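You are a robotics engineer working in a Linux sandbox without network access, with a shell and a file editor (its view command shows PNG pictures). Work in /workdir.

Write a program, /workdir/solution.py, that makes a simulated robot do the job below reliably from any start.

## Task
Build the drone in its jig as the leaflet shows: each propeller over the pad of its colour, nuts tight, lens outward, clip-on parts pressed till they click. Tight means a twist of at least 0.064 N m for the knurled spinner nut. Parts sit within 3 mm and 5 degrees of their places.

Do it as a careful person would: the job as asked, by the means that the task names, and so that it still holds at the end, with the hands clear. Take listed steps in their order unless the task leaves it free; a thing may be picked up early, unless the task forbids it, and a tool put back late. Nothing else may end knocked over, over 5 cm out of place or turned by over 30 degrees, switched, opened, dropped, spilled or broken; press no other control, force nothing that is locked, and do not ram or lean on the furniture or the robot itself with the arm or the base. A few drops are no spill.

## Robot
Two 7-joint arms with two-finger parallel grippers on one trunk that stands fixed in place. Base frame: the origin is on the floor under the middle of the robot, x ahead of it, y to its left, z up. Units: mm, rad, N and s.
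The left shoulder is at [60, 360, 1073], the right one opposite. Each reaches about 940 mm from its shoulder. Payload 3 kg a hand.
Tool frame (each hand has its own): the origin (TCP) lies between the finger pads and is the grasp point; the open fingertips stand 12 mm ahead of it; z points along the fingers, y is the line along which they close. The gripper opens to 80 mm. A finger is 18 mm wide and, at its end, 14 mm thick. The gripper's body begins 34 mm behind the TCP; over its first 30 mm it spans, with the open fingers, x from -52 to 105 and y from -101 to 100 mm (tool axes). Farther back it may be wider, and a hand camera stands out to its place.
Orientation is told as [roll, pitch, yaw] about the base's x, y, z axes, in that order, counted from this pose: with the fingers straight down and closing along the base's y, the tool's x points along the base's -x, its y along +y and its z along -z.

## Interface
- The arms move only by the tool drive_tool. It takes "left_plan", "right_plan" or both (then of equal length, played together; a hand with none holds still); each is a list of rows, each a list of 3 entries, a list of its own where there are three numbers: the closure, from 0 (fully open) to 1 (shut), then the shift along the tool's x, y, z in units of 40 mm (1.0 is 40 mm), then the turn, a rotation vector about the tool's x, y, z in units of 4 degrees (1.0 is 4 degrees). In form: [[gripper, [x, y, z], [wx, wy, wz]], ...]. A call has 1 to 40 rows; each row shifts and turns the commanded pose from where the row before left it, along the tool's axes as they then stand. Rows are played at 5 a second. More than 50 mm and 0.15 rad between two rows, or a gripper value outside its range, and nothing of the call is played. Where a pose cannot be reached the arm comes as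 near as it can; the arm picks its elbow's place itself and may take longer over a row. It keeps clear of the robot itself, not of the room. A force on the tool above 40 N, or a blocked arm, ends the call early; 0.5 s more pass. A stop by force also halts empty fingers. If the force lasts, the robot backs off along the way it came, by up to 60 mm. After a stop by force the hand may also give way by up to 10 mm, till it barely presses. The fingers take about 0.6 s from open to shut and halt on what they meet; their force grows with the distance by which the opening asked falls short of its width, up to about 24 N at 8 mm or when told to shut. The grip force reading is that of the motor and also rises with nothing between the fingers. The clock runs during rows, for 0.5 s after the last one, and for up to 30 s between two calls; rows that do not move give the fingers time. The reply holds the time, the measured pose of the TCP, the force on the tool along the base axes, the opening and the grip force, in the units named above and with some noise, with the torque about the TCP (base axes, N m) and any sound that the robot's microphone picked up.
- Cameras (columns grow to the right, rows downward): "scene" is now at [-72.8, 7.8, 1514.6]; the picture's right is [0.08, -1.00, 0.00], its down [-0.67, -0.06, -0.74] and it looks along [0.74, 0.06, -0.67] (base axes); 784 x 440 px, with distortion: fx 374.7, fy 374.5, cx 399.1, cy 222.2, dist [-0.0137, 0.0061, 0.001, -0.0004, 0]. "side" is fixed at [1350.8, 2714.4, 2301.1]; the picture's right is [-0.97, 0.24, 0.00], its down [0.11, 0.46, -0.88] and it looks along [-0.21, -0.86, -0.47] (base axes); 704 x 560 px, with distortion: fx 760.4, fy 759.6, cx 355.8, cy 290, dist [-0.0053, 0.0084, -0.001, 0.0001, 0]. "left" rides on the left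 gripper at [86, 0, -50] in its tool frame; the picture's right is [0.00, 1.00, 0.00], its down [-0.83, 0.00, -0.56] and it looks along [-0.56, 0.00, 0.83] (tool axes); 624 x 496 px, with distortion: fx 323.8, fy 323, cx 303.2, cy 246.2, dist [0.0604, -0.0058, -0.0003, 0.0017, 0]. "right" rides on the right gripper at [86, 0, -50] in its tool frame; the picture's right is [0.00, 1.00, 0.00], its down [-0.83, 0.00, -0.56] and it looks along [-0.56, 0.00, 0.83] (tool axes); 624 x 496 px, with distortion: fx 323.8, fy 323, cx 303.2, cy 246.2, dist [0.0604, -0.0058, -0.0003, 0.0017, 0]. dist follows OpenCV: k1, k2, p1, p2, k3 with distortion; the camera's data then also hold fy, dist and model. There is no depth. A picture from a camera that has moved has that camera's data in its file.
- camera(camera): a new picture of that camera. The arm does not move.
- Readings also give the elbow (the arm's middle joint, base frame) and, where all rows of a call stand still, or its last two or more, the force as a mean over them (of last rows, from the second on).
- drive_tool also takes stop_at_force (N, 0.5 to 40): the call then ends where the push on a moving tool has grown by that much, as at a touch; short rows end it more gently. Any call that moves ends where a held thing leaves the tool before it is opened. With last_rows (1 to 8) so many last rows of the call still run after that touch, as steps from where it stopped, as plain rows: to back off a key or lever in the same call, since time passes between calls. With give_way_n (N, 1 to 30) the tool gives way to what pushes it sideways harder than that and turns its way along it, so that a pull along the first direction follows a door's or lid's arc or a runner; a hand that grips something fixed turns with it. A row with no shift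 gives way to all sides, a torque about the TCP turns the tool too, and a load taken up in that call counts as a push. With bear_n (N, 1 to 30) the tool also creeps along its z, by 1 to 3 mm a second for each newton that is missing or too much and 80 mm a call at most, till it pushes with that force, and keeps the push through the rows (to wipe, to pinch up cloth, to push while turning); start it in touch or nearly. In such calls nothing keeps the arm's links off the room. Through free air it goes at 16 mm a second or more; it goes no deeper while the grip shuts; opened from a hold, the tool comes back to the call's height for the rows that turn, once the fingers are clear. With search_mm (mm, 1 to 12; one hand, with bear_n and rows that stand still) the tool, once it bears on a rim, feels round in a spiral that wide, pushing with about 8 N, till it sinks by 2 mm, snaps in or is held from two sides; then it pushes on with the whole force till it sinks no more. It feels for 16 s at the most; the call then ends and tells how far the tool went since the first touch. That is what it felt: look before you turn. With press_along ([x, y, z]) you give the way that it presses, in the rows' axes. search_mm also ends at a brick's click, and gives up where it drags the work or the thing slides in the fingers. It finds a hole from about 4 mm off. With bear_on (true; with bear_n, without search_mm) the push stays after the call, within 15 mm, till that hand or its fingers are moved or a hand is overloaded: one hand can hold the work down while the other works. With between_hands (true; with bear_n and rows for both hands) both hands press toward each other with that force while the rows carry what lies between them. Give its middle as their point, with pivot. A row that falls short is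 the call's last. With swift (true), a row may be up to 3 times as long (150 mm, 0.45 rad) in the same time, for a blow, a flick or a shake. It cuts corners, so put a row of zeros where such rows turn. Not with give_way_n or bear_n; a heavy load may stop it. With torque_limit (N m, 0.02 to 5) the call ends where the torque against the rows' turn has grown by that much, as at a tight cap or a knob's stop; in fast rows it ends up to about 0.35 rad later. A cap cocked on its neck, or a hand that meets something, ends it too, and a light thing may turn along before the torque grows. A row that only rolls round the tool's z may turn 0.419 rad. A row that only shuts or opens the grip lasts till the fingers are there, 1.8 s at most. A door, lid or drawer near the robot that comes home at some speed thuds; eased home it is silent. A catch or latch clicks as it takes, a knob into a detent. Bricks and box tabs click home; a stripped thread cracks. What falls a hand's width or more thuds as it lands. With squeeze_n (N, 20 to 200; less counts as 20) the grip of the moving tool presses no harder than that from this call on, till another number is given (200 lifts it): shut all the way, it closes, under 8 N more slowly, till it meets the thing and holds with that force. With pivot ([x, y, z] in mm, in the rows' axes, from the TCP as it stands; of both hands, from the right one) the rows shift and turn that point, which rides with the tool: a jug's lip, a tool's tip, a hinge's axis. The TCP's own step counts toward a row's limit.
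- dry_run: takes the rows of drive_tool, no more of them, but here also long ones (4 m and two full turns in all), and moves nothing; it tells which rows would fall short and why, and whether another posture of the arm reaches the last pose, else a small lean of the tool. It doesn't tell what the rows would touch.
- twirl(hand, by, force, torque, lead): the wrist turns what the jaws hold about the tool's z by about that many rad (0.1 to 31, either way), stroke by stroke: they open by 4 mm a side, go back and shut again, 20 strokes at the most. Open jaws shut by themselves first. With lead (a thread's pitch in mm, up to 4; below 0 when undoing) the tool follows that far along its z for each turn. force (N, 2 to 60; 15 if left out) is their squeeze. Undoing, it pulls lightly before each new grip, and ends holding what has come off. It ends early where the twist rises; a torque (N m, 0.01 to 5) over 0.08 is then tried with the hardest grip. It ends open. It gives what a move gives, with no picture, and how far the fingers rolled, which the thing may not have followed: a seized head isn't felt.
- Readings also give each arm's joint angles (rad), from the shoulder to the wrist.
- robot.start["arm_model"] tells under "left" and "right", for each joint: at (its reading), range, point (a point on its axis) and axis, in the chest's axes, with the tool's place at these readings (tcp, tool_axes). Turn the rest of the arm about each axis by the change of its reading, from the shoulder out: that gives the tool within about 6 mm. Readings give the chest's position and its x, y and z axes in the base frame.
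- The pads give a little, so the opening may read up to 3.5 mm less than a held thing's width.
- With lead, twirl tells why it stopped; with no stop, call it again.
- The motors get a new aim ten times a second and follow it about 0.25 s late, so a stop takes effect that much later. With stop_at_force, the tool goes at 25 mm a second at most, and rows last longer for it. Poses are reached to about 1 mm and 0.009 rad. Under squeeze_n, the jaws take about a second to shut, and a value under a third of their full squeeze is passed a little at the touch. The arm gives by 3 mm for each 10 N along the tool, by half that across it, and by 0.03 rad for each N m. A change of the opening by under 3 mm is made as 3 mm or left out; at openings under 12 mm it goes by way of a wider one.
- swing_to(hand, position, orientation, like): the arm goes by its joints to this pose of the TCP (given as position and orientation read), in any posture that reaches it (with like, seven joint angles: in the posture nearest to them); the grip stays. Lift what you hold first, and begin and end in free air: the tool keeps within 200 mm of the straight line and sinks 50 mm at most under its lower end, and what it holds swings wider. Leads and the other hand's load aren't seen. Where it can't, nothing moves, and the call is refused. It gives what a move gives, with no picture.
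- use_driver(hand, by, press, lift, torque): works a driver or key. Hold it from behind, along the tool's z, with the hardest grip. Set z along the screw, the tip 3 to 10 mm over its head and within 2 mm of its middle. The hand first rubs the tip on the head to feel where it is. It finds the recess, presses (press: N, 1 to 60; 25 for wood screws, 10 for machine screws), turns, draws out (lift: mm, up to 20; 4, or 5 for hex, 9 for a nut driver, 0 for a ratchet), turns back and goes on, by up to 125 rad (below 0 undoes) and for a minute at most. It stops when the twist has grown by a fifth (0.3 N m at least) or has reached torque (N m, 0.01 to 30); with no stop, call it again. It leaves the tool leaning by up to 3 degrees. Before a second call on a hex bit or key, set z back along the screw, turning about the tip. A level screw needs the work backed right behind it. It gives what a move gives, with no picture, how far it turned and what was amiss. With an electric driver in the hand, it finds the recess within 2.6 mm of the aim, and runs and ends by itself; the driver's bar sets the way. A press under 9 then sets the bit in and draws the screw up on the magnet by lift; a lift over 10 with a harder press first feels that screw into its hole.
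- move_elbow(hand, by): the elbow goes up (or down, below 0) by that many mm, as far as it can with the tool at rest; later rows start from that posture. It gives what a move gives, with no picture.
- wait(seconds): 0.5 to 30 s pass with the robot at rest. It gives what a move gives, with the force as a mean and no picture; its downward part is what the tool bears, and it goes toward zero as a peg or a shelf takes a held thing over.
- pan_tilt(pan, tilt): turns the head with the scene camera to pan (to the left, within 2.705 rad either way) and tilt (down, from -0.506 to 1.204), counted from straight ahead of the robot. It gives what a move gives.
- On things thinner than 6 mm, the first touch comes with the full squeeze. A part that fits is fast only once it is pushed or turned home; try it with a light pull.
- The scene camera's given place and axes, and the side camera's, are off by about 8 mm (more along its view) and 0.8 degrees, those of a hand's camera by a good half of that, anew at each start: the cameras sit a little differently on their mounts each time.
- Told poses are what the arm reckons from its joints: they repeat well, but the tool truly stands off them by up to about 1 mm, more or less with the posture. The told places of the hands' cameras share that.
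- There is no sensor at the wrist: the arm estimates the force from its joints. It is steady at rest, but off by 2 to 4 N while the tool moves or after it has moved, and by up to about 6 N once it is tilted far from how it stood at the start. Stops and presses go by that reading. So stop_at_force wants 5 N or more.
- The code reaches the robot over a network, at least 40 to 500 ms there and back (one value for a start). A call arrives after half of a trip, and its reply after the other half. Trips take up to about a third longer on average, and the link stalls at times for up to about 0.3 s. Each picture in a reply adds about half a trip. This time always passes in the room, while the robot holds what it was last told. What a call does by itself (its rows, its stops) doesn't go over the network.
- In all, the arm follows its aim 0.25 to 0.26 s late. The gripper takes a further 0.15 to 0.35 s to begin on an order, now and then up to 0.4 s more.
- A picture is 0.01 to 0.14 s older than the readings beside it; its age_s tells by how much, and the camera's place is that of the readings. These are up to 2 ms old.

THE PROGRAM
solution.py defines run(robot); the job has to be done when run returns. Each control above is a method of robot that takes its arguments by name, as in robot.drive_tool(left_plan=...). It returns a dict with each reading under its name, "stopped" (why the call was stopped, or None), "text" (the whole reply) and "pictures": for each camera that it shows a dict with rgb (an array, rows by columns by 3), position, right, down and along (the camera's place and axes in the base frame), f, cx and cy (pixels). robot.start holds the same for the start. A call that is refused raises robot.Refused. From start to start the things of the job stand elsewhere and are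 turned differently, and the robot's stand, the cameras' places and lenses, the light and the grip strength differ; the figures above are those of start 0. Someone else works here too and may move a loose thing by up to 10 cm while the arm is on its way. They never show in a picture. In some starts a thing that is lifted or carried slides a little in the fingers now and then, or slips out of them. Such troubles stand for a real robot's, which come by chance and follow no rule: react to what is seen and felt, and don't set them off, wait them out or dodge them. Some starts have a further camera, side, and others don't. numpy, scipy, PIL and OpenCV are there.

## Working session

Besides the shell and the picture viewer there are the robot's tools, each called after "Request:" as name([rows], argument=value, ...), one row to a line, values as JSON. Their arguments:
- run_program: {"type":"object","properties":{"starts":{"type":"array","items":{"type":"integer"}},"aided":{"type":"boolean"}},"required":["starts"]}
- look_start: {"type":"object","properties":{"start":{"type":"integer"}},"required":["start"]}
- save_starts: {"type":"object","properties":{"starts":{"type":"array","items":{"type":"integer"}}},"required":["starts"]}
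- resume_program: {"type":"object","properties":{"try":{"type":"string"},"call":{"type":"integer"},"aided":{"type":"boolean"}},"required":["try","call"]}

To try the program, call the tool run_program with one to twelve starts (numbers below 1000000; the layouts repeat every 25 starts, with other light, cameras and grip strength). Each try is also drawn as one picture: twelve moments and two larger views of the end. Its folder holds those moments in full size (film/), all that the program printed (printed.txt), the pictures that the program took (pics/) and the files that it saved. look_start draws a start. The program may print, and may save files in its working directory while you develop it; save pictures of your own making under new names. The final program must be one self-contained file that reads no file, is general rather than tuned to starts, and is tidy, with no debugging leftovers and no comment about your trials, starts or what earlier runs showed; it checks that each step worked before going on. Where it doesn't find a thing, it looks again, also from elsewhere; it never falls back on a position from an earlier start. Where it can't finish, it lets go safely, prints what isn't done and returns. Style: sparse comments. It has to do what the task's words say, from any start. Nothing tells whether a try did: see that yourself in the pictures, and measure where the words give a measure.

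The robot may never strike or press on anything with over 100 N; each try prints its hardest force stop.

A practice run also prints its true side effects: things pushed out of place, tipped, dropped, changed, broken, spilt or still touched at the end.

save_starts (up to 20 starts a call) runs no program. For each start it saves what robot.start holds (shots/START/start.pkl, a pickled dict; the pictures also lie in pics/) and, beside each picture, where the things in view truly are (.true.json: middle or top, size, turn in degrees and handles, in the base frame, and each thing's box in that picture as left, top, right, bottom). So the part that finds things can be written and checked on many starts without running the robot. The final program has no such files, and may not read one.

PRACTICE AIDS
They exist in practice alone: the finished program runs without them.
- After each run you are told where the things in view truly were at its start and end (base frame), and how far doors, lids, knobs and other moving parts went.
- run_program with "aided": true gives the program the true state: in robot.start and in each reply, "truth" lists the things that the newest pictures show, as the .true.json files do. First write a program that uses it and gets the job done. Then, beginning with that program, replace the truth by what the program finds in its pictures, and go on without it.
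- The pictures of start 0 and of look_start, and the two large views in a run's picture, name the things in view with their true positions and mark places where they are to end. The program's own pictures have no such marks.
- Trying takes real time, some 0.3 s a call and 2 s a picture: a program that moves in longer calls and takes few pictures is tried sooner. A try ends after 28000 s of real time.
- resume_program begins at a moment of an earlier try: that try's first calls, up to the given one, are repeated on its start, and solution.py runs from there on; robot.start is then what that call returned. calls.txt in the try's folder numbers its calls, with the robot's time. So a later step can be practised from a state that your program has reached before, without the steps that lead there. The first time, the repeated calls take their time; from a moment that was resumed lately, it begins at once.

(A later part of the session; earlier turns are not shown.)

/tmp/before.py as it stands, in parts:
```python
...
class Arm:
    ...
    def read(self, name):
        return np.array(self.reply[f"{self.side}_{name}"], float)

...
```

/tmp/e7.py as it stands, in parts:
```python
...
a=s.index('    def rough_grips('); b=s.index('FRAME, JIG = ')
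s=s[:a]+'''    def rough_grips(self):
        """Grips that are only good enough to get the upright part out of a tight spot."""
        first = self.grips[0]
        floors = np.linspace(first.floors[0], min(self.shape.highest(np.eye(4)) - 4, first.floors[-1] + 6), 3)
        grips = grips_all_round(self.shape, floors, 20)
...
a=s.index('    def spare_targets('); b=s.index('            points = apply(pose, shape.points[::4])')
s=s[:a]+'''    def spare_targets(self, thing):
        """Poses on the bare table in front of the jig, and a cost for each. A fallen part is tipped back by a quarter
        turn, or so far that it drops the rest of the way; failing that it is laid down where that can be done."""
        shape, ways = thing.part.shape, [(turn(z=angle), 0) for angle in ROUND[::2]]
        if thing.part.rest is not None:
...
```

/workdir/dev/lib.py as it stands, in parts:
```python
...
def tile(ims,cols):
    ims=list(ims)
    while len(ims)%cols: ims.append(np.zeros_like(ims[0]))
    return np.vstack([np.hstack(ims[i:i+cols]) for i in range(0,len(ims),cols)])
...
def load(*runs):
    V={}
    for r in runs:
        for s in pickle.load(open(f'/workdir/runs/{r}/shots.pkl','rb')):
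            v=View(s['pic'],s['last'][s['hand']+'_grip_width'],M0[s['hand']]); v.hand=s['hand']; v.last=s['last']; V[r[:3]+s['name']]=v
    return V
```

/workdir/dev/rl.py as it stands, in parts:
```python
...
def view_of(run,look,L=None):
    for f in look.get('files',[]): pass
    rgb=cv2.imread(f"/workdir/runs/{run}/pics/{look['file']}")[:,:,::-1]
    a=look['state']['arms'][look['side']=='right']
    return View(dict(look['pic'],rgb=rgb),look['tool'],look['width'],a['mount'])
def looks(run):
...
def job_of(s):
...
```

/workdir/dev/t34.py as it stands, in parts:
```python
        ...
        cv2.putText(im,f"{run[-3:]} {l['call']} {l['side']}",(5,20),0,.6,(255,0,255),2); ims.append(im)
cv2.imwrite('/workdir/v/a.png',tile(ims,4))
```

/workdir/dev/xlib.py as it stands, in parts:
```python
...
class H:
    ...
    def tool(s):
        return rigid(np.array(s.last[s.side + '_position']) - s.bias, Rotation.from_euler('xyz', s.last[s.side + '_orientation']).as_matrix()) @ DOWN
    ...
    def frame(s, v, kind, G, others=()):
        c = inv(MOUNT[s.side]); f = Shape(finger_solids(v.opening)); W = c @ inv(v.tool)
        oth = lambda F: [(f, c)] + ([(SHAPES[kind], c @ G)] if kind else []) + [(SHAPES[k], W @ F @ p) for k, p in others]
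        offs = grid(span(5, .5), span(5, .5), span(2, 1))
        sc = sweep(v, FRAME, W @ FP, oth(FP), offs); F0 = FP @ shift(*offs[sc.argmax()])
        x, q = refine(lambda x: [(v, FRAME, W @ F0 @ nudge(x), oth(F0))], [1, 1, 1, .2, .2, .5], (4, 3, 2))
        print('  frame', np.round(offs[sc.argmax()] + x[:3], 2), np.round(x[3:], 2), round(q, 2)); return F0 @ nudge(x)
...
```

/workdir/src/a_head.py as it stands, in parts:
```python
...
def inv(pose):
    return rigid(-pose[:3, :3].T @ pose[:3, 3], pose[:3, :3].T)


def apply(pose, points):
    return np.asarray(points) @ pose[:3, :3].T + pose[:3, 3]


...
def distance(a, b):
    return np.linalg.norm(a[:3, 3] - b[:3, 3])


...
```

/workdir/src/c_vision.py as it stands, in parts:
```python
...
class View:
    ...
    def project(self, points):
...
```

```bash
cd /workdir && cat src/g_job.py
```

```text
# ---------------------------------------------------------------- the job

SPARE_PLACES = [(-160, 0), (-175, -55), (-175, 55), (-200, 0), (-205, -85), (-205, 85), (-135, 0), (-205, -40),
                (-205, 40), (-170, -100), (-170, 100), (-145, -45), (-145, 45)]
MISSES = [(0, 0), (-0.8, 0), (0, 0), (-1.5, 0), (0, 1.1), (0, -1.1), (1.1, 0)]
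ATTEMPTS, MOST_PUSH, SPARE_TURNS, MOST_TURNS = 6, 32, 2, 14
EASY, DETOUR, COST = 23, 10, attrgetter("cost")


class Job(Bench):
    def seat_targets(self, step):
        """The poses that the part may take on its seat, and a cost for each: blades are best set crosswise,
        but not where they would overhang parts that are still to be fetched."""
        angles = np.array(ROUND if step.spins else [0])
        targets, costs = np.array([self.frame @ step.seat @ turn(z=angle) for angle in angles]), np.zeros(len(angles))
        if step in PROPELLERS:
            askew, tips = abs(wrap(angles, 180)), placed(targets, np.array([(0, 60, 0), (0, -60, 0)]))
            costs += 0.02 * askew + 2 * (askew > 0)
            for thing in self.loose:
                costs += 0.15 * np.maximum(105 - np.linalg.norm(tips[..., :2] - thing.pose[:2, 3], axis=2).min(1), 0)
        return targets, costs - costs.min()

    def spare_targets(self, thing):
        """Poses on the bare table in front of the jig, and a cost for each. A fallen part that can't be tipped
        back at once is laid down facing the way that suits the next move."""
        shape, ways = thing.part.shape, [(turn(z=angle), 0) for angle in ROUND[::2]]
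        if thing.part.rest is not None:
            tippings, facing = ([], 0) if thing.part.on_edge else (thing.part.tippings(), 180)
            ways = ([(way @ tipping, cost) for tipping, cost in tippings for way, _ in ways]
                    + [(way, 60 + 0.4 * abs(wrap(yaw_of(way) - facing))) for way, _ in ways])
            ways = [(shift(*-apply(way, shape.middle)) @ way, cost) for way, cost in ways]
        relief, targets, costs = self.relief(thing), [], []
        for margin, place in itertools.product((20, 8), SPARE_PLACES):
            for way, cost in ways if len(targets) < 4 * len(ways) else []:
                pose = shift(*place, TABLE - shape.lowest(way)) @ way
                points = apply(pose, shape.points[::4])
                if points[:, 0].min() > TABLE_FRONT + 10 and relief.gap(apply(self.frame, points), margin) > -1:
                    targets.append(self.frame @ pose)
                    costs.append(cost + 20 - margin + 0.05 * np.linalg.norm(np.subtract(place, SPARE_PLACES[0])))
        if not targets:
            raise Trouble("there is no room on the table")
        return np.array(targets), np.array(costs)

    def plan_aside(self, thing, *without):
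        return plan_carry(self.arms, thing, thing.part.grips + thing.part.rough_grips(), self.relief(thing, *without),
                          *self.spare_targets(thing), not thing.part.period)

    def plan_way(self, step, things, *without):
        """The cost of getting one of the things to the step's seat, the first carry, and whether that ends there:
        where no hand suits both ends, the part goes by way of the table."""
        def to_seat(thing, *gone):
            return plan_carry(self.arms, thing, thing.part.grips, self.relief(thing, *gone),
                              *self.seat_targets(step), step.spins)

        upright = things[0].part.rest is None
        direct = min((to_seat(thing, *without) for thing in things), key=COST) if upright else Carry(np.inf)
        if direct.cost > EASY:
            aside = min((self.plan_aside(thing, *without) for thing in things), key=COST)
            if aside.arm:
                onward = to_seat(Thing(aside.thing.part, aside.target), aside.thing, *without) if upright else Carry(0)
                if max(aside.cost, onward.cost) + DETOUR < direct.cost:
                    return max(aside.cost, onward.cost) + DETOUR, aside, False
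        return direct.cost, direct, True

    def plan_fetch(self, step, things):
        """The first carry and whether it ends on the seat; it may be that of a neighbour that is in the way."""
        cost, carry, direct = self.plan_way(step, things)
        for other in self.loose:
            if cost > EASY and other not in things and distance(other.pose, (carry.thing or things[0]).pose) < 130:
                aside = self.plan_aside(other)
                detour = max(aside.cost, self.plan_way(step, things, other)[0]) + DETOUR
                if detour < cost - 30 * things[0].stray:
                    cost, carry, direct = detour, aside, False
        return carry, direct

    def fetch(self, step):
        """Takes the step's part, a stray one first, and returns the arm that holds it."""
        for _ in range(8):
            self.survey(step.kind)
            things = [thing for thing in self.loose if thing.kind == step.kind]
            groups = [[thing] for thing in things if thing.stray] + [[thing for thing in things if not thing.stray]]
            plans = (self.plan_fetch(step, group) for group in groups if group)
            carry, direct = next((plan for plan in plans if plan[0].arm), (None, False))
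            if not carry:
                for thing in things:
                    self.forget(thing)
                break
            self.take(carry)
            if direct:
                return carry.arm
            self.set_aside(carry.arm)
        raise Trouble(f"the {step.kind} is out of reach" if things else f"no {step.kind} is to be seen")

    def take(self, carry):
        arm, thing, planned = carry.arm, carry.thing, carry.thing.pose
        clear = thing.part.shape.highest(planned) + 27 - (planned @ carry.grasp)[2, 3]
        self.park(self.other(arm))
        arm.grip(carry.grip.opening)
        self.travel(arm, raised(thing.pose @ carry.grasp, clear))
        for _ in range(3):
            view, before = arm.look(), thing.pose
            for other in list(self.loose):
                if other is thing or self.in_plain_sight(view, other):
                    self.follow(view, other)
            if thing not in self.loose or distance(thing.pose, planned) > 12:
                raise Trouble(f"the {thing.kind} is not where it was")
            arm.move(raised(thing.pose @ carry.grasp, clear))
            if distance(thing.pose, before) < 3:
                break
        arm.push(thing.pose @ carry.grasp, 8, stop_at_force=14)
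        if distance(arm.pose, thing.pose @ carry.grasp) > 6:
            self.forget(thing)
            raise Trouble(f"the fingers met something at the {thing.kind}")
        if arm.lag > 2:
            arm.relax()
        arm.grip(0)
        width = carry.grip.width
        least, most = (min(0.45 * width, 8), width + 8) if carry.grip.rough else (width - 4, width + 2.5)
        pinched = carry.grip.rough and thing.part.bladed and SHUT < arm.width < 5
        if not (pinched or least < arm.width < most):
            self.forget(thing)
            raise Trouble(f"the fingers shut to {arm.width:.0f} mm on the {thing.kind}")
        self.loose.remove(thing)
        if pinched and thing.part.rest is None:
            carry = with_blade_pinched(carry)
        arm.load = replace(carry, grip=replace(carry.grip, width=arm.width + 1))
        arm.move(raised(arm.aim, 22), step=12)

    def lower(self, arm, goal):
        """Straight down to the goal in short steps; tells whether nothing held the tool up."""
        drop = arm.aim[2, 3] - goal[2, 3]
        for height in np.linspace(drop, 0, int(drop / 8) + 2)[1:]:
            if not arm.push(raised(goal, height), 4) or arm.lag > 3.5:
                arm.relax()
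                return False
        return True

    def let_go(self, arm):
        load, arm.load = arm.load, None
        arm.grip(load.grip.opening)
        arm.move(raised(arm.aim, load.thing.part.shape.highest(arm.aim @ inv(load.hold)) + 27 - arm.aim[2, 3]), step=15)

    def set_aside(self, arm):
        load = arm.load
        targets, costs = self.spare_targets(load.thing)
        costs += np.minimum(effort(arm, self.relief(), targets @ load.hold, load.grip.fingers), 1e3)
        target = targets[costs.argmin()]
        self.travel(arm, raised(target @ load.hold, 16))
        self.follow_load(arm.look(), load)
        arm.move(raised(target @ load.hold, 7), step=10)
        self.lower(arm, raised(target @ load.hold, -1))
        arm.relax()
        if load.thing.part.on_edge:
            # one open finger nudges it over onto its hub
            arm.grip(load.grip.opening)
            over = raised(arm.aim, self.frame[2, 3] + TABLE + 11.5 - apply(arm.aim, load.grip.fingers)[:, 2].min())
            arm.drive(arm.rows([over, shift(*-(arm.width / 2 + 7) * target[:3, 0]) @ over], 4), stop_at_force=12)
        self.let_go(arm)
        if load.thing.part.rest is None:
            self.loose.append(Thing(load.thing.part, target, load.thing.score))
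            self.follow(arm.look(), self.loose[-1])
        else:
            self.clues.append(apply(target, load.thing.part.shape.middle))

    def sight_load(self, arm):
        """Looks at the held part and the frame together and returns the part's pose in the frame's axes."""
        view = arm.look()
        if not arm.holds:
            raise Trouble(f"the {arm.load.thing.kind} has slipped out")
        pose = self.follow_load(view, arm.load)
        if not self.follow_frame(view, (arm.load.thing.part.shape, pose)):
            raise Trouble("the frame does not show where it was")
        return inv(self.frame) @ pose

    def line_up(self, arm, step):
        """Brings the held part over its seat and returns the pose that it is to take there."""
        load = arm.load
        for _ in range(4):
            targets, costs = self.seat_targets(step)
            costs = costs + effort(arm, self.relief(), targets @ load.hold, load.grip.fingers)
            costs += 0.05 * abs(wrap([yaw_of(target) - yaw_of(load.target) for target in targets]))
            if np.isinf(costs.min()):
                raise Trouble(f"the {step.kind} sits badly in the fingers")
            load.target = targets[costs.argmin()]
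            seat = inv(self.frame) @ load.target
            self.travel(arm, raised(load.target @ load.hold, step.entry + 12))
            pose = self.sight_load(arm)
            if np.linalg.norm((pose - seat)[:2, 3]) < 3 and np.linalg.norm(turn_between(pose, seat)) < 4:
                break
        return seat

    def fit(self, step):
        """Carries the part to its seat, lowers it on its guides and clicks it home if it clips on."""
        arm, part = self.fetch(step), PARTS[step.kind]
        for miss in MISSES:
            seat = self.line_up(arm, step)
            goal, clicks = shift(*miss) @ self.frame @ seat @ arm.load.hold, arm.clicks
            self.unchecked.add(step)
            arm.move(raised(goal, step.entry + 4), step=10)
            self.lower(arm, raised(goal, max(part.proud - 4, 0.3)))
            felt = arm.clicks > clicks or (arm.pose - goal)[2, 3] < part.proud
            if felt or (self.sight_load(arm) - seat)[2, 3] < part.proud:
                break
            arm.move(raised(goal, step.entry + 12), step=12)
        else:
            raise Trouble(f"the {step.name} does not go on")
        if arm.load.grip.swivels:
            self.square_up(arm, seat)
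        if part.clicks:
            self.press(arm, step, clicks)
        self.built[step] = seat
        self.let_go(arm)
        self.confirm(arm, step)

    def square_up(self, arm, seat):
        """Turns back a part that has swivelled between the fingers on its way down."""
        for _ in range(3):
            pose = self.sight_load(arm)
            askew, about = wrap(yaw_of(pose) - yaw_of(seat)), shift(*(self.frame @ pose)[:3, 3])
            if abs(askew) < 1.5:
                break
            arm.push(about @ turn(z=-askew) @ inv(about) @ arm.aim)

    def press(self, arm, step, clicks):
        """Pushes down harder and harder till there are more clicks than this, giving way to the side."""
        helper = self.other(arm) if step.kind == "antenna" else None
        if helper:
            self.hold_down(helper)
        start, idle = arm.pose[2, 3], arm.read("ft_force")
        for _ in range(20):
            force = arm.read("ft_force") - idle
            if arm.clicks > clicks or force[2] > MOST_PUSH or start - arm.pose[2, 3] > PARTS[step.kind].proud + 2.5:
                break
            if not arm.push(shift(*0.15 * force[:2], -2) @ arm.aim):
                break
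        arm.relax()
        if arm.clicks > clicks:
            self.clicked.add(step)
        if helper:
            helper.relax()
            helper.grip(helper.width + 13)
            helper.move(raised(helper.aim, 26), step=15)
            self.park(helper)

    def hold_down(self, arm):
        """This arm grips a near nut, so that the frame can't tip under the other's push on its tail."""
        grip, ways = PARTS["nut"].grips[0], []
        for step in NUTS[2:]:
            poses = np.array([self.frame @ step.seat @ turn(z=azimuth) @ pinch(grip.floors[0] + 1, tilt)
                              for azimuth in ROUND[::2] for tilt in span(30, 10)])
            costs = effort(arm, self.relief(step), poses, grip.fingers)
            free = costs < STRAINED
            ways += zip(costs[free] - 0.3 * separation(arm, poses[free], self.other(arm)), poses[free])
        arm.grip(grip.opening)
        for _, pose in sorted(ways, key=lambda way: way[0])[:20]:
            if arm.can_follow([*self.way(arm, raised(pose, 26)), pose]):
                break
        else:
            raise Trouble("there is no room to hold the frame down")
        self.travel(arm, raised(pose, 26))
        arm.move(pose, step=10)
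        arm.grip(0)
        arm.push(raised(arm.aim, -2))

    def press_home(self, step):
        """Shut fingertips finish what the grip could not."""
        top = self.frame @ self.built[step] @ shift(z=PARTS[step.kind].shape.highest(np.eye(4)))
        poses = np.array([top @ lean(azimuth, tilt) @ shift(8 * (tilt > 0), 0, -FINGERTIP)
                          for azimuth in ROUND for tilt in TILTS])
        costs = np.array([effort(arm, self.relief(step), poses, finger_points(0, 0)) for arm in self.arms])
        side, best = np.unravel_index((costs + 0.6 * np.tile(TILTS, len(ROUND))).argmin(), costs.shape)
        if costs[side, best] > STRAINED:
            raise Trouble(f"there is no room to press on the {step.name}")
        arm = self.arms[side]
        self.park(self.other(arm))
        arm.grip(0)
        self.travel(arm, raised(poses[best], 12))
        arm.push(poses[best])
        self.press(arm, step, arm.clicks)
        arm.move(raised(arm.aim, 20), step=15)
        arm.grip(50)
        self.confirm(arm, step)

    def align(self, step):
        """Turns a propeller's blades crosswise, as the leaflet draws them."""
        for _ in range(5):
            askew = self.shows_seated(step) and wrap(yaw_of(self.built[step]), 180)
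            if abs(askew) < 3:
                return
            for angle in (-askew, 180 * np.sign(askew) - askew):
                arm, poses = plan_sweep(self.arms, self.relief(step), self.frame @ self.built[step], angle)
                if arm:
                    break
            else:
                return
            self.park(self.other(arm))
            arm.grip(0)
            self.travel(arm, raised(poses[0], 24))
            arm.move(poses[0], step=10)
            arm.drive(arm.rows(poses[1:-2], 6) + arm.rows(poses[-2:], 1.5), stop_at_force=12)
            arm.move(poses[-3], raised(poses[-3], 40), step=15)
            arm.grip(60)

    def tighten(self, step):
        """Turns the nut stroke by stroke till the pictures show that a whole further turn sinks it no more."""
        self.install(step)
        grip = PARTS["nut"].grips[0]
        arm, tilt, azimuths = plan_strokes(self.arms, self.relief(step), self.frame @ step.seat, grip)
        stroke = azimuths[0] - azimuths[-1]

        def at(azimuth, rise):
            return self.frame @ step.seat @ turn(z=azimuth) @ pinch(grip.floors[0] + max(rise, 0), tilt)

        def read_rise():
            view = arm.look()
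            if not (self.follow_frame(view) and self.gauge(view, step)):
                self.unchecked.add(step)
                raise Trouble(f"the {step.name} does not show")
            return self.rise(step)

        self.park(self.other(arm))
        arm.grip(grip.opening)
        self.travel(arm, raised(at(azimuths[0], PARTS["nut"].proud), 24))
        arm.move(at(azimuths[0], read_rise()), step=8)
        rise, turned = read_rise(), 0
        needed = 360 * (max(rise, 0) / NUT_LEAD + SPARE_TURNS)
        while True:
            before = rise
            for _ in range(int(np.ceil(400 / stroke))):
                press = 0.7 * (turned < 360 and rise > 3)
                heights = rise - press - NUT_LEAD * (azimuths[0] - azimuths) / 360
                rows = arm.rows([at(azimuths[0], rise)]) + arm.jaw_row(0)
                rows += arm.rows([*map(at, azimuths[1:], heights[1:]), at(azimuths[-1], heights[-1])])
                rise, turned = rise - NUT_LEAD * stroke / 360, turned + stroke
                rows += arm.jaw_row(grip.opening) + arm.rows([at(azimuth, rise) for azimuth in azimuths[-2::-1]])
                if not arm.drive(rows):
                    raise Trouble(f"turning the {step.name} was stopped: {arm.reply['stopped']}")
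                arm.aim = arm.pose
            rise = read_rise()
            if turned > needed and rise < 1.2 and before - rise < 0.35:
                break
            if turned > 360 * MOST_TURNS:
                raise Trouble(f"the {step.name} does not go down")
        arm.move(raised(arm.aim, 30), step=15)

    def install(self, step):
        if step in self.unchecked:
            self.inspect(step)
        if step not in self.built:
            self.fit(step)
        part = PARTS[step.kind]
        for _ in range(2):
            if part.clicks and (step not in self.clicked or self.rise(step) > FLUSH):
                self.press_home(step)
        if step not in NUTS and self.rise(step) > (1 if part.clicks and step not in self.clicked else 2.5):
            if not part.clicks:
                self.loose.append(Thing(part, self.frame @ self.built.pop(step), SURE, True))
            raise Trouble(f"the {step.name} does not go home")

    def recover(self):
        """Frees both hands; a part that is still held is set down on the table."""
        for arm in self.arms:
            arm.aim = arm.pose
            if arm.load and not arm.holds:
                self.clues += [arm.pose[:3, 3], arm.load.thing.pose[:3, 3]]
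                arm.load = None
            if not arm.load and arm.closure == 1:
                arm.grip(arm.width + 12)
            if arm.pose[2, 3] < self.frame[2, 3] + 100:
                arm.move(raised(arm.aim, 45), step=15)
        for arm in self.arms:
            if arm.load:
                self.park(self.other(arm))
                self.set_aside(arm)

    def persist(self, action, *arguments):
        for attempt in range(ATTEMPTS):
            try:
                if attempt and self.frame is not None:
                    self.recover()
                return action(*arguments)
            except Exception as trouble:
                print(f"{trouble}.")
        raise Trouble("no try helped")


def run(robot):
    job = Job(robot)
    stages = [(job.install, STEPS[:-2]), (job.align, PROPELLERS), (job.tighten, NUTS), (job.install, STEPS[-2:]),
              (job.align, PROPELLERS)]
    to_do = [(action, step) for action, steps in stages for step in steps]
    try:
        job.persist(job.get_bearings)
        job.persist(job.take_stock)
        while to_do:
            job.persist(*to_do[0])
            to_do.pop(0)
        print("The drone is built.")
    except Trouble:
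        print("Not done:", ", ".join(f"{action.__name__} {step.name}" for action, step in to_do))
    with contextlib.suppress(Trouble):
        if job.frame is not None:
            job.persist(job.recover)
            for arm in job.arms:
                job.persist(job.park, arm)
```

```bash
cd /workdir && cat dev/debug.py dev/rl.py dev/mk.sh dev/ex_stop.py dev/t35.py dev/lib.py
```

```text
# ================================================================ development only
import sys, pickle, time, base64, zlib, traceback, os
np.set_printoptions(precision=2, suppress=True, linewidth=200)
LOG = dict(looks=[], states=[]); COUNT = [0]; JOB = [None]; CLOCK = [0]
RESUME = None
STOP_AFTER = None
_print = print
OUT = sys.stdout if 'M0' in globals() else open('log.txt', 'w')
def say(*a): _print(f'[{COUNT[0]:4d} {CLOCK[0]:6.0f}]', *a, flush=True, file=OUT)
def print(*a):
    say('PRINT', *a)
    if OUT is not sys.stdout: _print(f'[{COUNT[0]}]', *a)
def six(a, b): return np.r_[(inv(a) @ b)[:3, 3], turn_between(a, b)]
def wsix(a, b): return np.r_[(b - a)[:3, 3], a[:3, :3] @ turn_between(a, b)]
def code(part):
    if part.rest is None: return part.kind
    tip = tilt_of(part.rest); return (part.kind, round(float(tip)), round(float(yaw_of(turn(y=-tip) @ part.rest))))
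def decode(c): return PARTS[c] if isinstance(c, str) else PARTS[c[0]].fallen(*c[1:])
def state(job):
    def carry(c): return c and dict(kind=code(c.thing.part), pose=c.thing.pose, grip=vars(c.grip), grasp=c.grasp, gripped=c.gripped, hold=c.hold, target=c.target)
    return dict(frame=job.frame, leaflet=job.leaflet, loose=[(code(t.part), t.pose, t.score, t.stray) for t in job.loose], pins=[(7.8 * (s is not PINS[0]), p) for s, p in job.pins],
                built={s.name: p for s, p in job.built.items()}, clicked=[s.name for s in job.clicked],
                arms=[dict(mount=a.mount, closure=a.closure, aim=a.aim, load=carry(a.load)) for a in job.arms])
def restore(job, s):
    named = {st.name: st for st in STEPS}
    job.frame, job.leaflet, job.pins = s['frame'], s['leaflet'], [(PINS[p[0]], p[1]) if isinstance(p, tuple) else (PINS[0], p) for p in s['pins']]
    job.loose = [Thing(decode(t[0]), *t[1:]) for t in s['loose']]; job.built = {named[k]: p for k, p in s['built'].items()}; job.clicked = {named[k] for k in s['clicked']}
    for a, d in zip(job.arms, s['arms']):
        a.mount, a.closure, a.aim = d['mount'], d['closure'], d['aim']
        c = d['load']
        if c: t = Thing(decode(c['kind']), c['pose']); a.load = Carry(0, a, t, Grip(**c['grip']), c['grasp'], c.get('gripped', c['hold']), c['hold'], c['target'])
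class Proxy:
    def __init__(s, robot): s.r = robot; s.start = robot.start; s.Refused = robot.Refused
    def __getattr__(s, name):
        def call(**k):
            COUNT[0] += 1
            r = getattr(s.r, name)(**k); CLOCK[0] = r.get('clock', CLOCK[0])
            if r.get('stopped') or r.get('heard'): say('    !', name, r.get('stopped'), r.get('heard'))
            if name == 'camera':
                p = r['pictures'][k['camera']]; LOG['last'] = {a: b for a, b in p.items() if a != 'rgb'}
            elif name != 'dry_run': LOG['call'] = COUNT[0]
            return r
        return call
def wrap_method(cls, name, after=None, before=None):
    f = getattr(cls, name)
    def g(self, *a, **k):
        pre = before(self, *a, **k) if before else None
        r = f(self, *a, **k)
        if after: after(self, pre, r, *a, **k)
        return r
    g.__name__ = name; setattr(cls, name, g)
LAST = {}
_refine, _locate = refine, locate
def refine(*a, **k):
    r = _refine(*a, **k); LAST['refine'] = r; LAST['shares'] = LAST.get('shares', [])[-1:] + [round(r[1], 2)]; return r
def locate(*a, **k):
    r = _locate(*a, **k); LAST['locate'] = r; return r
def posture(arm, T):
    p = Posture(arm.sign, T[None]); return f"az{np.degrees(np.arctan2(T[1, 0], T[0, 0])):.0f} t{180 - tilt_of(T):.0f} W{p.stretch[0]:.0f} b{p.bend[0]:.0f} r{p.roll[0]:.0f} s{p.twist[0]:.0f}"
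def on_look(arm, pre, v):
    LOG['looks'].append(dict(call=COUNT[0], joints=arm.read('joint angles'), side=arm.side, tool=v.tool, width=arm.width, pic=LOG['last'], state=state(JOB[0]), why=traceback.extract_stack()[-3].name))
wrap_method(Arm, 'look', on_look)
wrap_method(Job, 'follow', lambda j, pre, r, v, t: (distance(v.tool, pre) < 75 or t not in j.loose or distance(pre, t.pose) > 3) and say('  follow', t.kind, pre[:3, 3], wsix(pre, LAST['locate'][0]), round(LAST['locate'][1], 2), '' if t in j.loose else 'GONE'), lambda j, v, t: t.pose)
wrap_method(Job, 'follow_frame', lambda j, pre, r, *a: say('  frame', j.frame[:3, 3], round(yaw_of(j.frame), 2), LAST['shares'][-2:]))
wrap_method(Job, 'follow_load', lambda j, pre, r, *a: say('  load', wsix(a[0].tool @ inv(a[1].gripped), r), LAST['shares']))
wrap_method(Job, 'sight_load', lambda j, pre, r, a: say('  sight', wsix(inv(j.frame) @ a.load.target, r), 'F', a.read('ft_force'), 'w', a.width))
wrap_method(Job, 'gauge', lambda j, pre, r, v, s: say('  gauge', s.name, wsix(s.seat, j.built[s]) if r else 'NOT SEEN', round(LAST['locate'][1], 2)))
wrap_method(Job, 'lower', lambda j, pre, r, a, g: say('  lower', r, 'off', (a.pose - g)[:3, 3], 'F', a.read('ft_force')))
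wrap_method(Job, 'take', lambda j, pre, r, c: say('  took w', c.arm.width, 'grip', c.arm.read('grasp_force')), lambda j, c: say(' take', code(c.thing.part), c.arm.side, f'cost {c.cost:.1f} w{c.grip.width}', c.thing.pose[:3, 3], posture(c.arm, c.thing.pose @ c.grasp), '->', posture(c.arm, c.target @ c.hold)))
wrap_method(Job, 'take_stock', lambda j, pre, r: say('  stock', [(t.kind, round(float(t.score), 2)) for t in j.loose], 'missing', dict(j.missing())))
wrap_method(Job, 'candidates', lambda j, pre, r, v, parts, *a: any(p.rest is not None for p in parts) and say('  cands', [(code(t.part), round(float(t.score), 2), *t.middle[:2].round().tolist()) for t in r[:5]]))
wrap_method(Job, "second_look", lambda j, pre, r, v, rivals: say("  second", code(r.part), round(float(r.score), 2), (inv(j.frame) @ r.pose)[:3, 3], "yaw", round(yaw_of(r.pose)), "tilt", round(tilt_of(r.pose), 1)))
wrap_method(Job, 'set_aside', lambda j, pre, r, a: say('  set aside', posture(a, a.aim)))
wrap_method(Job, 'hold_down', lambda j, pre, r, a: say('  hold_down', a.side, posture(a, a.pose), 'sep', separation(a, a.pose[None], j.other(a)), 'w', a.width, 'lag', round(a.lag, 1), a.read('ft_force')))
wrap_method(Job, 'press_home', None, lambda j, s: say(' PRESS_HOME', s.name))
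_sweep = plan_sweep
def plan_sweep(arms, relief, p, angle):
    r = _sweep(arms, relief, p, angle); say('  sweep', round(angle, 1), r[0] and (r[0].side, r[1][0][:3, 3], posture(r[0], r[1][0]), r[1][-1][:3, 3])); return r
wrap_method(Job, 'recover', None, lambda j: say(' RECOVER', [(a.side, a.pose[:3, 3], a.width, a.read('joint angles')) for a in j.arms]))
wrap_method(Job, 'get_bearings', lambda j, pre, r: say(' bearings', j.frame[:3, 3], [six(TOLD_CAMERA, a.mount) for a in j.arms], j.leaflet[:3, 3]))
wrap_method(Arm, 'raise_elbow', lambda a, pre, r: abs(pre[2]) > 0.6 and say('  ELBOW', a.side, pre, a.read('joint angles')), lambda a: a.read('joint angles'))
PRESS = []
wrap_method(Arm, 'push', lambda a, pre, r, *b, **k: PRESS.append(f"{a.pose[2, 3]:.1f}/{a.read('ft_force')[2]:.0f}"))
wrap_method(Job, 'press', lambda j, pre, r, a, s, c: say('  press', s in j.clicked, ' '.join(PRESS)), lambda j, *a: PRESS.clear())
_strokes = plan_strokes
def plan_strokes(*a):
    r = _strokes(*a); say('  strokes', r[0].side, r[1], wrap(r[2][0]), r[2][0] - r[2][-1], len(r[2]) - 1); return r
SKIP = [None]
_persist = Job.persist
def persist(j, action, *a):
    if a and isinstance(a[0], Step):
        name = f'{action.__name__} {a[0].name}'
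        if SKIP[0] and name != SKIP[0]: return
        SKIP[0] = None
        if name == STOP_AFTER: raise SystemExit
        say('==', name, f'real {time.time() - LOG["t0"]:.0f} cpu {time.process_time():.0f}')
        LOG['states'].append(dict(call=LOG.get('call'), step=name, state=state(j)))
        pickle.dump(LOG, open('log.pkl', 'wb'))
    def traced(*a):
        try: return action(*a)
        except Exception as e:
            if not isinstance(e, Trouble): say('CRASH', traceback.format_exc()[-900:])
            raise
    return _persist(j, traced, *a)
Job.persist = persist
wrap_method(Job, '__init__', lambda j, *a: JOB.__setitem__(0, j))
_run = run
def run(robot):
    LOG['t0'] = time.time()
    if RESUME:
        s = pickle.loads(zlib.decompress(base64.b64decode(RESUME)))
        Job.get_bearings = lambda j: restore(j, s['state'])
        Job.take_stock = lambda j: None
        SKIP[0] = s['step']; COUNT[0] = s['call']
    try: _run(Proxy(robot))
    except SystemExit: pass
    except Exception: print(traceback.format_exc()[-1500:])
    finally:
        say('end', f'real {time.time() - LOG["t0"]:.0f} cpu {time.process_time():.0f}'); pickle.dump(LOG, open('log.pkl', 'wb'))
exec(open('/workdir/dev/lib.py').read())
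import os
class FakeArm: pass
def runlog(run):
    L=pickle.load(open(f'/workdir/runs/{run}/log.pkl','rb'))
    fs=sorted((f for f in os.listdir(f'/workdir/runs/{run}/pics') if f.endswith('.png') and not f.startswith('000_')),key=lambda f:int(f.split('_')[0]))
    # keep camera-call pictures only
    L['files']=fs
    return L
def view_of(run,look,L=None):
    for f in look.get('files',[]): pass
    rgb=cv2.imread(f"/workdir/runs/{run}/pics/{look['file']}")[:,:,::-1]
    a=look['state']['arms'][look['side']=='right']
    return View(dict(look['pic'],rgb=rgb),look['tool'],look['width'],a['mount'])
def looks(run):
    L=runlog(run); fs=L['files']
    pos={}
    for f in fs:
        j=json.load(open(f'/workdir/runs/{run}/pics/{f[:-4]}.json')); pos[f]=np.array(j['position'])
    k=0
    for l in L['looks']:
        while not (l['side'] in fs[k] and np.abs(pos[fs[k]]-np.array(l['pic']['position'])).max()<.11): k+=1
        l['file']=fs[k]; k+=1
    return L['looks']
class R0:
    start={f'{s}_{k}':v for s in('left','right') for k,v in dict(position=[0,0,0],orientation=[0,0,0],grip_width=80).items()}
def decode(c): return PARTS[c] if isinstance(c, str) else FALLEN[c[0]][c[1]] if len(c) == 2 else PARTS[c[0]].fallen(*c[1:])
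def job_of(s):
    job=Job(R0); named={st.name:st for st in STEPS}
    job.frame,job.leaflet,job.pins=s['frame'],s['leaflet'],[(PINS[p[0]], p[1]) if isinstance(p, tuple) else (PINS[0], p) for p in s['pins']]
    job.loose=[Thing(decode(t[0]),*t[1:]) for t in s['loose']]; job.built={named[k]:p for k,p in s['built'].items()}; job.clicked={named[k] for k in s['clicked']}
    for a,d in zip(job.arms,s['arms']):
        a.mount,a.closure,a.aim=d['mount'],d['closure'],d['aim']; c=d['load']
        if c: t=Thing(decode(c['kind']),c['pose']); a.load=Carry(0,a,t,Grip(**{k:v for k,v in c['grip'].items() if k!='tilts'}) if isinstance(c['grip'],dict) else t.part.grips[c['grip']],c['grasp'], c.get('gripped', c['hold']), c['hold'],c['target'])
    return job
#!/bin/bash
# mk.sh: debug build; mk.sh final: clean build
cd /workdir; if [ "$1" = final ]; then cat src/*.py > solution.py; else cat src/*.py dev/debug.py $1 > solution.py; fi; python3 -m py_compile solution.py

STOP_AFTER="install canopy"
exec(open('/workdir/dev/rl.py').read())
import glob
for d in sorted(glob.glob('/workdir/runs/02[269]_start*')):
    run=d.split('/')[-1]
    try: L=runlog(run)['looks']
    except Exception: continue
    if not any((l['state']['arms'][l['side']=='right']['load'] or {}).get('kind')=='canopy' and l['state']['arms'][l['side']=='right']['load']['grip']['width']<8 for l in L): continue
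    for l in looks(run):
        c=l['state']['arms'][l['side']=='right']['load']
        if c and c['kind']=='canopy' and c['grip']['width']<8:
            out=[]
            for sw in (False,True):
                j=job_of(l['state']); a=j.arms[l['side']=='right']; a.load.grip.swivels=sw; v=view_of(run,l); e=v.tool@inv(a.load.gripped)
                p=j.follow_load(v,a.load); out.append(np.r_[(p-e)[:3,3],turn_between(e,p)[2]].round(1))
            print(run,l['call'],*out)
import sys,pickle,json,glob,time,collections
np_src=''.join(open(f).read() for f in sorted(glob.glob('/workdir/src/*.py')))
exec(compile(np_src,'sol','exec'))
np.set_printoptions(precision=2,suppress=True,linewidth=170)
def draw(v,items,sc=1.5,col=None):
    im=cv2.resize(np.clip(v.rgb[:,:,::-1],0,255).astype(np.uint8),None,fx=sc,fy=sc,interpolation=cv2.INTER_CUBIC)
    for it in items:
        shape,pose,others=it[:3]
        m=Match(v,shape,pose,others,2); e=m.errors(v,pose); px=v.project(apply(pose,m.points))
        for p,ee,w in zip(px,e,m.weight):
            cv2.circle(im,tuple(np.round(((p+.5)*sc-.5)*8).astype(int).tolist()),6,(0,255,0) if abs(ee)<.7 and w>.15 else (0,0,255),-1,cv2.LINE_AA,3)
        if len(it)>3: cv2.putText(im,it[3],tuple((v.project(pose[:3,3])*sc+[8,-8]).astype(int).tolist()),0,.45,(255,0,255),1,cv2.LINE_AA)
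    return im
def tile(ims,cols):
    ims=list(ims)
    while len(ims)%cols: ims.append(np.zeros_like(ims[0]))
    return np.vstack([np.hstack(ims[i:i+cols]) for i in range(0,len(ims),cols)])
def six(a,b):
    d=inv(a)@b; return np.r_[d[:3,3],turn_between(a,b)]
KIND={'motor':'motor','propeller':'orange propeller','power board':'power board','flight board':'flight board','knurled spinner nut':'nut','nose camera':'nose camera','canopy':'canopy','flight battery':'battery','position puck':'puck','tail aerial':'antenna'}
def truth(n):
    out={}
    for f in glob.glob(f'/workdir/shots/{n}/pics/*.true.json'):
        for t in json.load(open(f))['things']: out[(t['name'],tuple(t['centre']))]=t
    return list(out.values())
def layout(n):
    out=[]
    for t in truth(n):
        P=shift(*t['centre'][:2],t['foot_top_z'][0]+.3)@turn(z=t['yaw']+90); k=KIND[t['name']]
        if k=='nose camera': P=P@shift(4.65)
        out.append([k,P])
    pr=sorted([o for o in out if 'prop' in o[0]],key=lambda o:o[1][0,3]); pr[1][0]=pr[2][0]='teal propeller'
    ref=[o[1] for o in out if o[0]=='flight board'][0]; R0=shift(819.5,-196.2,748.3)@turn(z=6.8)
    for k,p in (('battery',(904.5,-191.7)),('antenna',(887,-257)),('puck',(767.8,-264.9))):
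        out.append([k,ref@inv(R0)@shift(*p,748.3)@turn(z=6.8)])
    return out
M0={'left': TOLD_CAMERA @ nudge([2.54, -2.18, 3.53, .15, -.06, .32]), 'right': TOLD_CAMERA @ nudge([4.6, 1.58, 1.0, .35, -.43, -.3])}
def load(*runs):
    V={}
    for r in runs:
        for s in pickle.load(open(f'/workdir/runs/{r}/shots.pkl','rb')):
            v=View(s['pic'],s['last'][s['hand']+'_grip_width'],M0[s['hand']]); v.hand=s['hand']; v.last=s['last']; V[r[:3]+s['name']]=v
    return V
```

```bash
cd /workdir && cat > dev/t37.py <<'EOF'
# crops of every look that concerns the nose camera, with the believed outline
exec(open('/workdir/dev/rl.py').read())
ims=[]
for run in sys.argv[1:]:
    for l in looks(run):
        s=l['state']
        if s['frame'] is None: continue
        j=job_of(s); a=j.arms[l['side']=='right']; v=view_of(run,l); P=None
        if a.load and a.load.thing.kind=='nose camera': P=v.tool@inv(a.load.hold)
        elif l['why']=='take':
            t=[t for t in j.loose if t.kind=='nose camera' and distance(t.pose,v.tool)<75]
            if t: P=t[0].pose
        elif l['why']=='confirm' and list(s['built'])[-1]=='nose camera': P=j.frame@s['built']['nose camera']
        if P is None: continue
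        c=v.project(apply(P,[0,0,10])).round().astype(int)
        im=cv2.copyMakeBorder(np.clip(v.rgb[:,:,::-1],0,255).astype(np.uint8),100,100,100,100,0)[c[1]+20:c[1]+180,c[0]+20:c[0]+180].copy()
        cv2.putText(im,f"{run[-3:]} {l['why'][:7]} {l['call']}",(2,12),0,.4,(0,255,255),1)
        ims.append(im)
cv2.imwrite('/workdir/v/a.png',tile(ims,9))
EOF
OMP_NUM_THREADS=1 python3 dev/t37.py 033_start116 029_start10{0..9} 029_start11{0,1}
```

```text
(no output)
```

View /workdir/v/a.png

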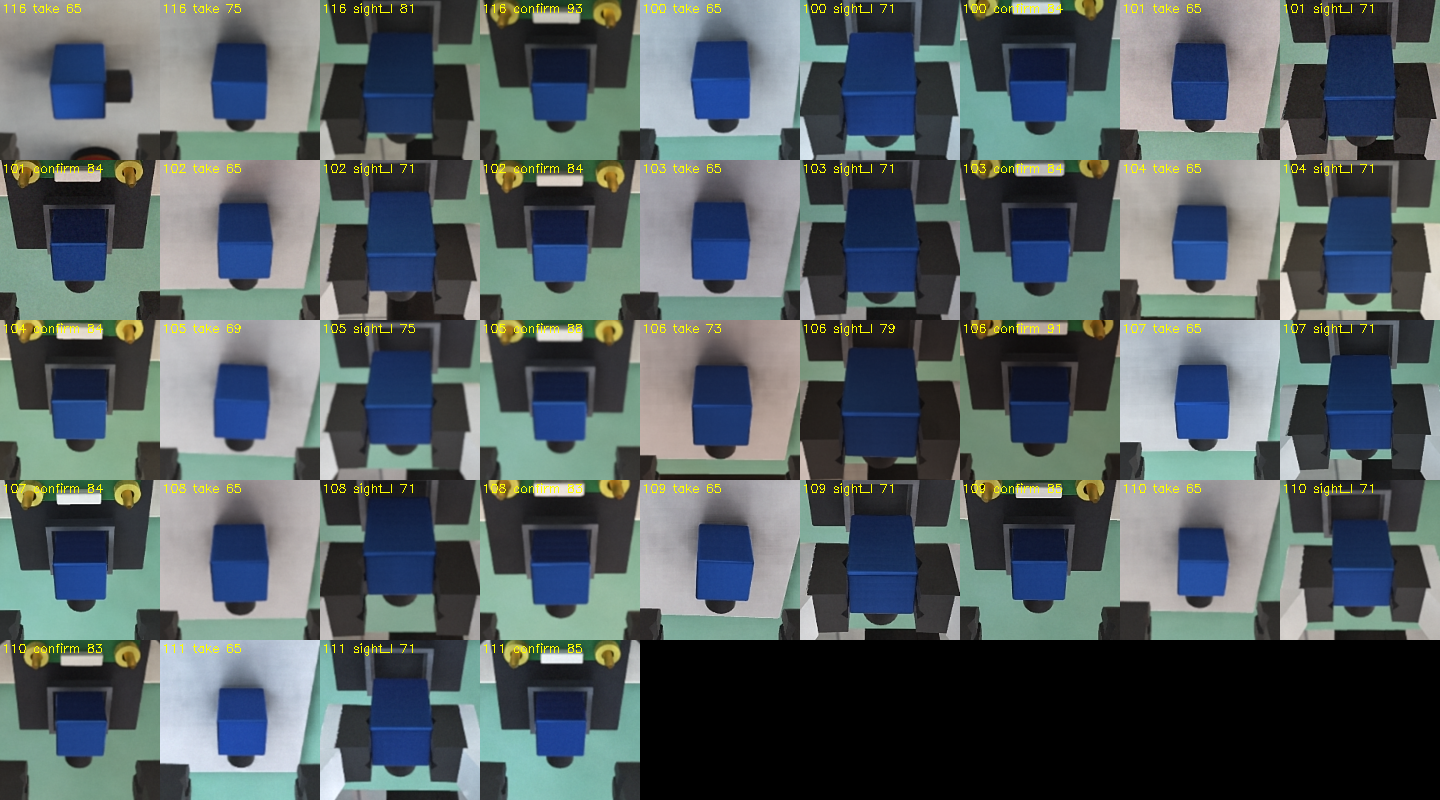

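```bash
cd /workdir && diff -r old/src_032 src; cp -r src old/src_multikey
```

```text
diff -r old/src_032/a_head.py src/a_head.py
120a121,126
> def spread_evenly(patches, count=48):
>     """Points picked by area from (x, y, z, area) rows."""
>     covered = np.cumsum([patch[3] for patch in patches])
>     return np.array(patches)[np.searchsorted(covered, np.linspace(0.01, 0.99, count) * covered[-1]), :3]
> 
> 
122c128
<     """Convex solids, with points along their edges and spots on the faces that have the key colour."""
---
>     """Convex solids, with points along their edges and spots on the faces that have one of the key colours."""
124,125c130,131
<     def __init__(self, solids, key="", spacing=1.5):
<         self.made_of, self.spacing = solids, spacing
---
>     def __init__(self, solids, *keys, spacing=1.5):
>         self.made_of, self.keys, self.spacing = solids, keys, spacing
128,129c134,135
<         normals, offsets, faces, edges, spots, self.solids, self.hulls = [], [], [], [], [], [], []
<         first = 0
---
>         normals, offsets, faces, edges, self.solids, self.hulls = [], [], [], [], [], []
>         patches, first = {key: [] for key in keys}, 0
138,139c144,145
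<                 if colour == key:
<                     spots += [(*p, np.linalg.norm(area) / len(face)) for p in (face + centre) / 2]
---
>                 if colour in keys:
>                     patches[colour] += [(*p, np.linalg.norm(area) / len(face)) for p in (face + centre) / 2]
158,162c164
<         spots = np.reshape(spots, (-1, 4))
<         covered = np.cumsum(spots[:, 3])
<         self.key = key
<         chosen = np.searchsorted(covered, np.linspace(0.01, 0.99, 48) * covered[-1]) if key else []
<         self.key_spots = spots[chosen, :3]
---
>         self.spots = {key: spread_evenly(patches[key]) for key in keys}
174c176
<         return Shape(solids, self.key, self.spacing)
---
>         return Shape(solids, *self.keys, spacing=self.spacing)
diff -r old/src_032/b_models.py src/b_models.py
51,52c51,53
<     lens = rod("black", 5.8, 9.2, 18.5, pose=shift(z=13.4) @ turn(y=-90))
<     return Shape([box("blue", 18.4, 18.4, 0, 20.5), lens], "blue")
---
>     ahead = shift(z=13.4) @ turn(y=-90)
>     lens = [rod("black", 5.8, 9.2, 18.1, pose=ahead), rod("glass", 4.2, 18.1, 18.5, pose=ahead)]
>     return Shape([box("blue", 18.4, 18.4, 0, 20.5), *lens], "blue", "black")
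80c81
<     return Shape([rod("steel", 7.85, 0, 12.1), cone, rod("tip", 2.1, 21, 21.05), bore(2.6, -0.05)], "steel", 1.0)
---
>     return Shape([rod("steel", 7.85, 0, 12.1), cone, rod("tip", 2.1, 21, 21.05), bore(2.6, -0.05)], "steel", spacing=1.0)
diff -r old/src_032/c_vision.py src/c_vision.py
164,167c164,168
<     spots = apply(pose, shape.key_spots)
<     spots = spots[view.sees(spots, [*others, (shape, pose)])]
<     if len(spots) > 2:
<         score *= 0.2 + 0.8 * sample(view.likeness(shape.key), view.project(spots + offsets[:, None])).mean(1)
---
>     for colour, spots in shape.spots.items():
>         spots = apply(pose, spots)
>         spots = spots[view.sees(spots, [*others, (shape, pose)])]
>         if len(spots) > 2:
>             score *= 0.2 + 0.8 * sample(view.likeness(colour), view.project(spots + offsets[:, None])).mean(1)
183,186c184,187
<     height = np.mean([apply(rest, shape.key_spots)[:, 2].mean() for rest in rests])
<     middles = places + height * Z
<     hollow = 50 * (shape.key == "white")
<     tinted = cv2.dilate(view.likeness(shape.key), np.ones((9 + hollow, 9 + hollow)))
---
>     colour = shape.keys[0]
>     middles = places + np.mean([apply(rest, shape.spots[colour])[:, 2].mean() for rest in rests]) * Z
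>     hollow = 50 * (colour == "white")
>     tinted = cv2.dilate(view.likeness(colour), np.ones((9 + hollow, 9 + hollow)))
```

```bash
cd /workdir && cat src/e_plan.py | head -150
```

```text
# ---------------------------------------------------------------- keeping clear

STRAINED = 100


def underside(x0, x1, y0, y1, z0, z1, spacing):
    """Points on those faces of a box in the tool's axes that may face down."""
    points = grid(*(np.linspace(a, b, int((b - a) / spacing) + 2) for a, b in ((x0, x1), (y0, y1), (z0, z1))))
    return points[(points[:, 0] == x0) | (points[:, 2] == z1)]


HAND = np.vstack([underside(-20, 20, -101, 101, -100, -34, 9), underside(-52, -20, -17, 17, -85, -48, 8),
                  underside(20, 106, -22, 22, -80, -34, 9)])
HAND_CORNERS = np.array([(106, 0, -34), (-52, 0, -48), (0, 101, -34), (0, -101, -34)])
JOINT_RADIUS = 62
JOINT = JOINT_RADIUS * unit(underside(-1, 1, -1, 1, -1, 0, 0.4) * [1, 1, -1] - [0, 0, 0.4])


def finger_points(width, opening):
    """The room that the fingers take between holding this width and standing this far open."""
    inner, outer = (width / 2 + 3 if width else 0), opening / 2
    half = np.vstack([underside(-9, 9, inner, outer + 14, -5, 12, 3),
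                      underside(-9, 9, inner + 6, outer + 21, -14, -5, 4),
                      underside(-10, 10, inner + 9, outer + 28, -34, -14, 5)])
    return np.vstack([half, half * [1, -1, 1]])


def placed(poses, points):
    return points @ poses[:, :3, :3].transpose(0, 2, 1) + poses[:, None, :3, 3]


class Relief:
    """The height of everything on the bench on a 2 mm grid, grown sideways by several margins."""

    def __init__(self, frame, bodies):
        self.origin, self.table, self.grown = frame[:2, 3] - [400, 640], frame[2, 3] + TABLE, {}
        heights = np.full((400, 640), self.table, np.float32)
        for shape, pose in bodies:
            normals = shape.normals @ pose[:3, :3].T
            offsets = shape.offsets + normals @ pose[:3, 3]
            for (faces, _, _), hull in zip(shape.solids, shape.hulls):
                corners = apply(pose, hull)
                cells = np.transpose(self.cells(corners))
                low, high = cells.min(0), cells.max(0) + 1
                mask = np.zeros(high - low, np.uint8)
                cv2.fillConvexPoly(mask, cv2.convexHull((cells - low)[:, ::-1].astype(np.int32)), 1)
                inside = np.argwhere(mask) + low
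                upper = normals[faces][:, 2] > 0.2
                normal, offset = normals[faces][upper], offsets[faces][upper]
                slope = normal[:, :2].T
                roofs = (offset - (self.origin + 2 * inside) @ slope + np.hypot(*slope)) / normal[:, 2]
                np.maximum.at(heights, tuple(inside.T), roofs.min(1, initial=corners[:, 2].max()))
        self.grown[0] = heights

    def cells(self, points):
        cells = np.clip(np.rint((points[..., :2] - self.origin) / 2).astype(int), 0, [399, 639])
        return cells[..., 0], cells[..., 1]

    def height(self, cells, margin=0):
        if margin not in self.grown:
            disc = cv2.getStructuringElement(cv2.MORPH_ELLIPSE, (margin + 1, margin + 1))
            self.grown[margin] = cv2.dilate(self.grown[0], disc)
        return self.grown[margin][cells]

    def gap(self, points, margin):
        return (points[..., 2] - self.height(self.cells(points), margin)).min(-1)

    def room(self, points, margins, gain=1):
        """About how far each set of points stays from everything; gain makes a gap in height count for more."""
        cells = self.cells(points)
        return np.max([np.minimum(m, gain * (points[..., 2] - self.height(cells, m)).min(-1)) for m in margins], axis=0)


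def hand_points(poses, joints):
    return np.concatenate([placed(poses, HAND), (joints[:, :, None] + JOINT).reshape(len(poses), -1, 3)], axis=1)


def effort(arm, relief, poses, fingers):
    """A cost for each pose of the tool: over STRAINED near a limit, endless beyond it."""
    posture, cost = Posture(arm.sign, poses), np.full(len(poses), np.inf)
    near = np.flatnonzero((posture.spare > -6) & (placed(poses, HAND_CORNERS)[..., 2].min(1) > relief.table))
    if len(near):
        tips = relief.room(placed(poses[near], fingers), (2, 4, 8), 3)
        body = relief.room(hand_points(poses[near], posture.joints[near]), (6, 12, 20))
        spare, tilt = posture.spare[near], np.degrees(np.arccos(np.clip(-poses[near, 2, 2], -1, 1)))
        own = (12 / np.maximum(tips, 1) + 36 / np.maximum(body, 1) + np.maximum(16 - spare, 0) / 6 + 0.05 * tilt
               + 0.006 * abs(posture.roll[near] + 170) + STRAINED * ((spare < 0) | (tips < 2) | (body < 4)))
        cost[near] = np.where((tips > -1) & (body > 1), own, np.inf)
    return cost


@dataclass(eq=False)
class Thing:
    part: Part
    pose: np.ndarray
    score: float = 1.0
    stray: bool = False

    @property
    def kind(self):
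        return self.part.kind

    @property
    def middle(self):
        return apply(self.pose, self.part.shape.middle)

    def is_near(self, other, gap):
        return np.linalg.norm(self.middle - other.middle) < gap


def as_it_lies(thing):
    """The thing as an upright or a fallen part whose own axes stand about level."""
    upright, rest = PARTS[thing.kind], thing.part.rest
    if tilt_of(thing.pose) < 12 and not thing.part.on_edge:
        return replace(thing, pose=levelled(thing.pose) if tilt_of(thing.pose) < 3 else thing.pose)
    pose = thing.pose if rest is None else thing.pose @ rest
    if upright.bladed and pose[2, 2] < 0:
        pose = pose @ shift(z=10) @ turn(y=180)
    tip, heading = tilt_of(pose), np.degrees(np.arctan2(pose[1, 2], pose[0, 2]))
    if tip < 12:
        return replace(thing, part=upright, pose=pose)
    part = upright.fallen(tip, yaw_of(turn(y=-tip) @ turn(z=-heading) @ pose))
    return replace(thing, part=part, pose=pose @ inv(part.rest))


@dataclass
class Carry:
    """The tool in the thing's axes: grasp as it lies, gripped once the fingers have shut, hold as last seen."""
    cost: float
    arm: Arm = None
    thing: Thing = None
    grip: Grip = None
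    grasp: np.ndarray = None
    gripped: np.ndarray = None
    hold: np.ndarray = None
    target: np.ndarray = None


def with_blade_pinched(carry):
    """The carry after the blade between the pads has turned flat against them, and its propeller with it."""
    thing, points = carry.thing, carry.thing.part.shape.points
    x, _, z = points[abs(points[:, 1] - carry.grasp[1, 3]) < 6].T
    pitch = -np.degrees(np.arctan(np.polyfit(x, z, 1)[0]))
    flip = shift(z=5) @ turn(y=90 * np.sign(pitch) - pitch) @ shift(z=-5)
    tipped = as_it_lies(replace(thing, pose=thing.pose @ flip))
    hold = inv(tipped.pose) @ thing.pose @ carry.grasp
    return replace(carry, thing=tipped, gripped=hold, hold=hold)
```

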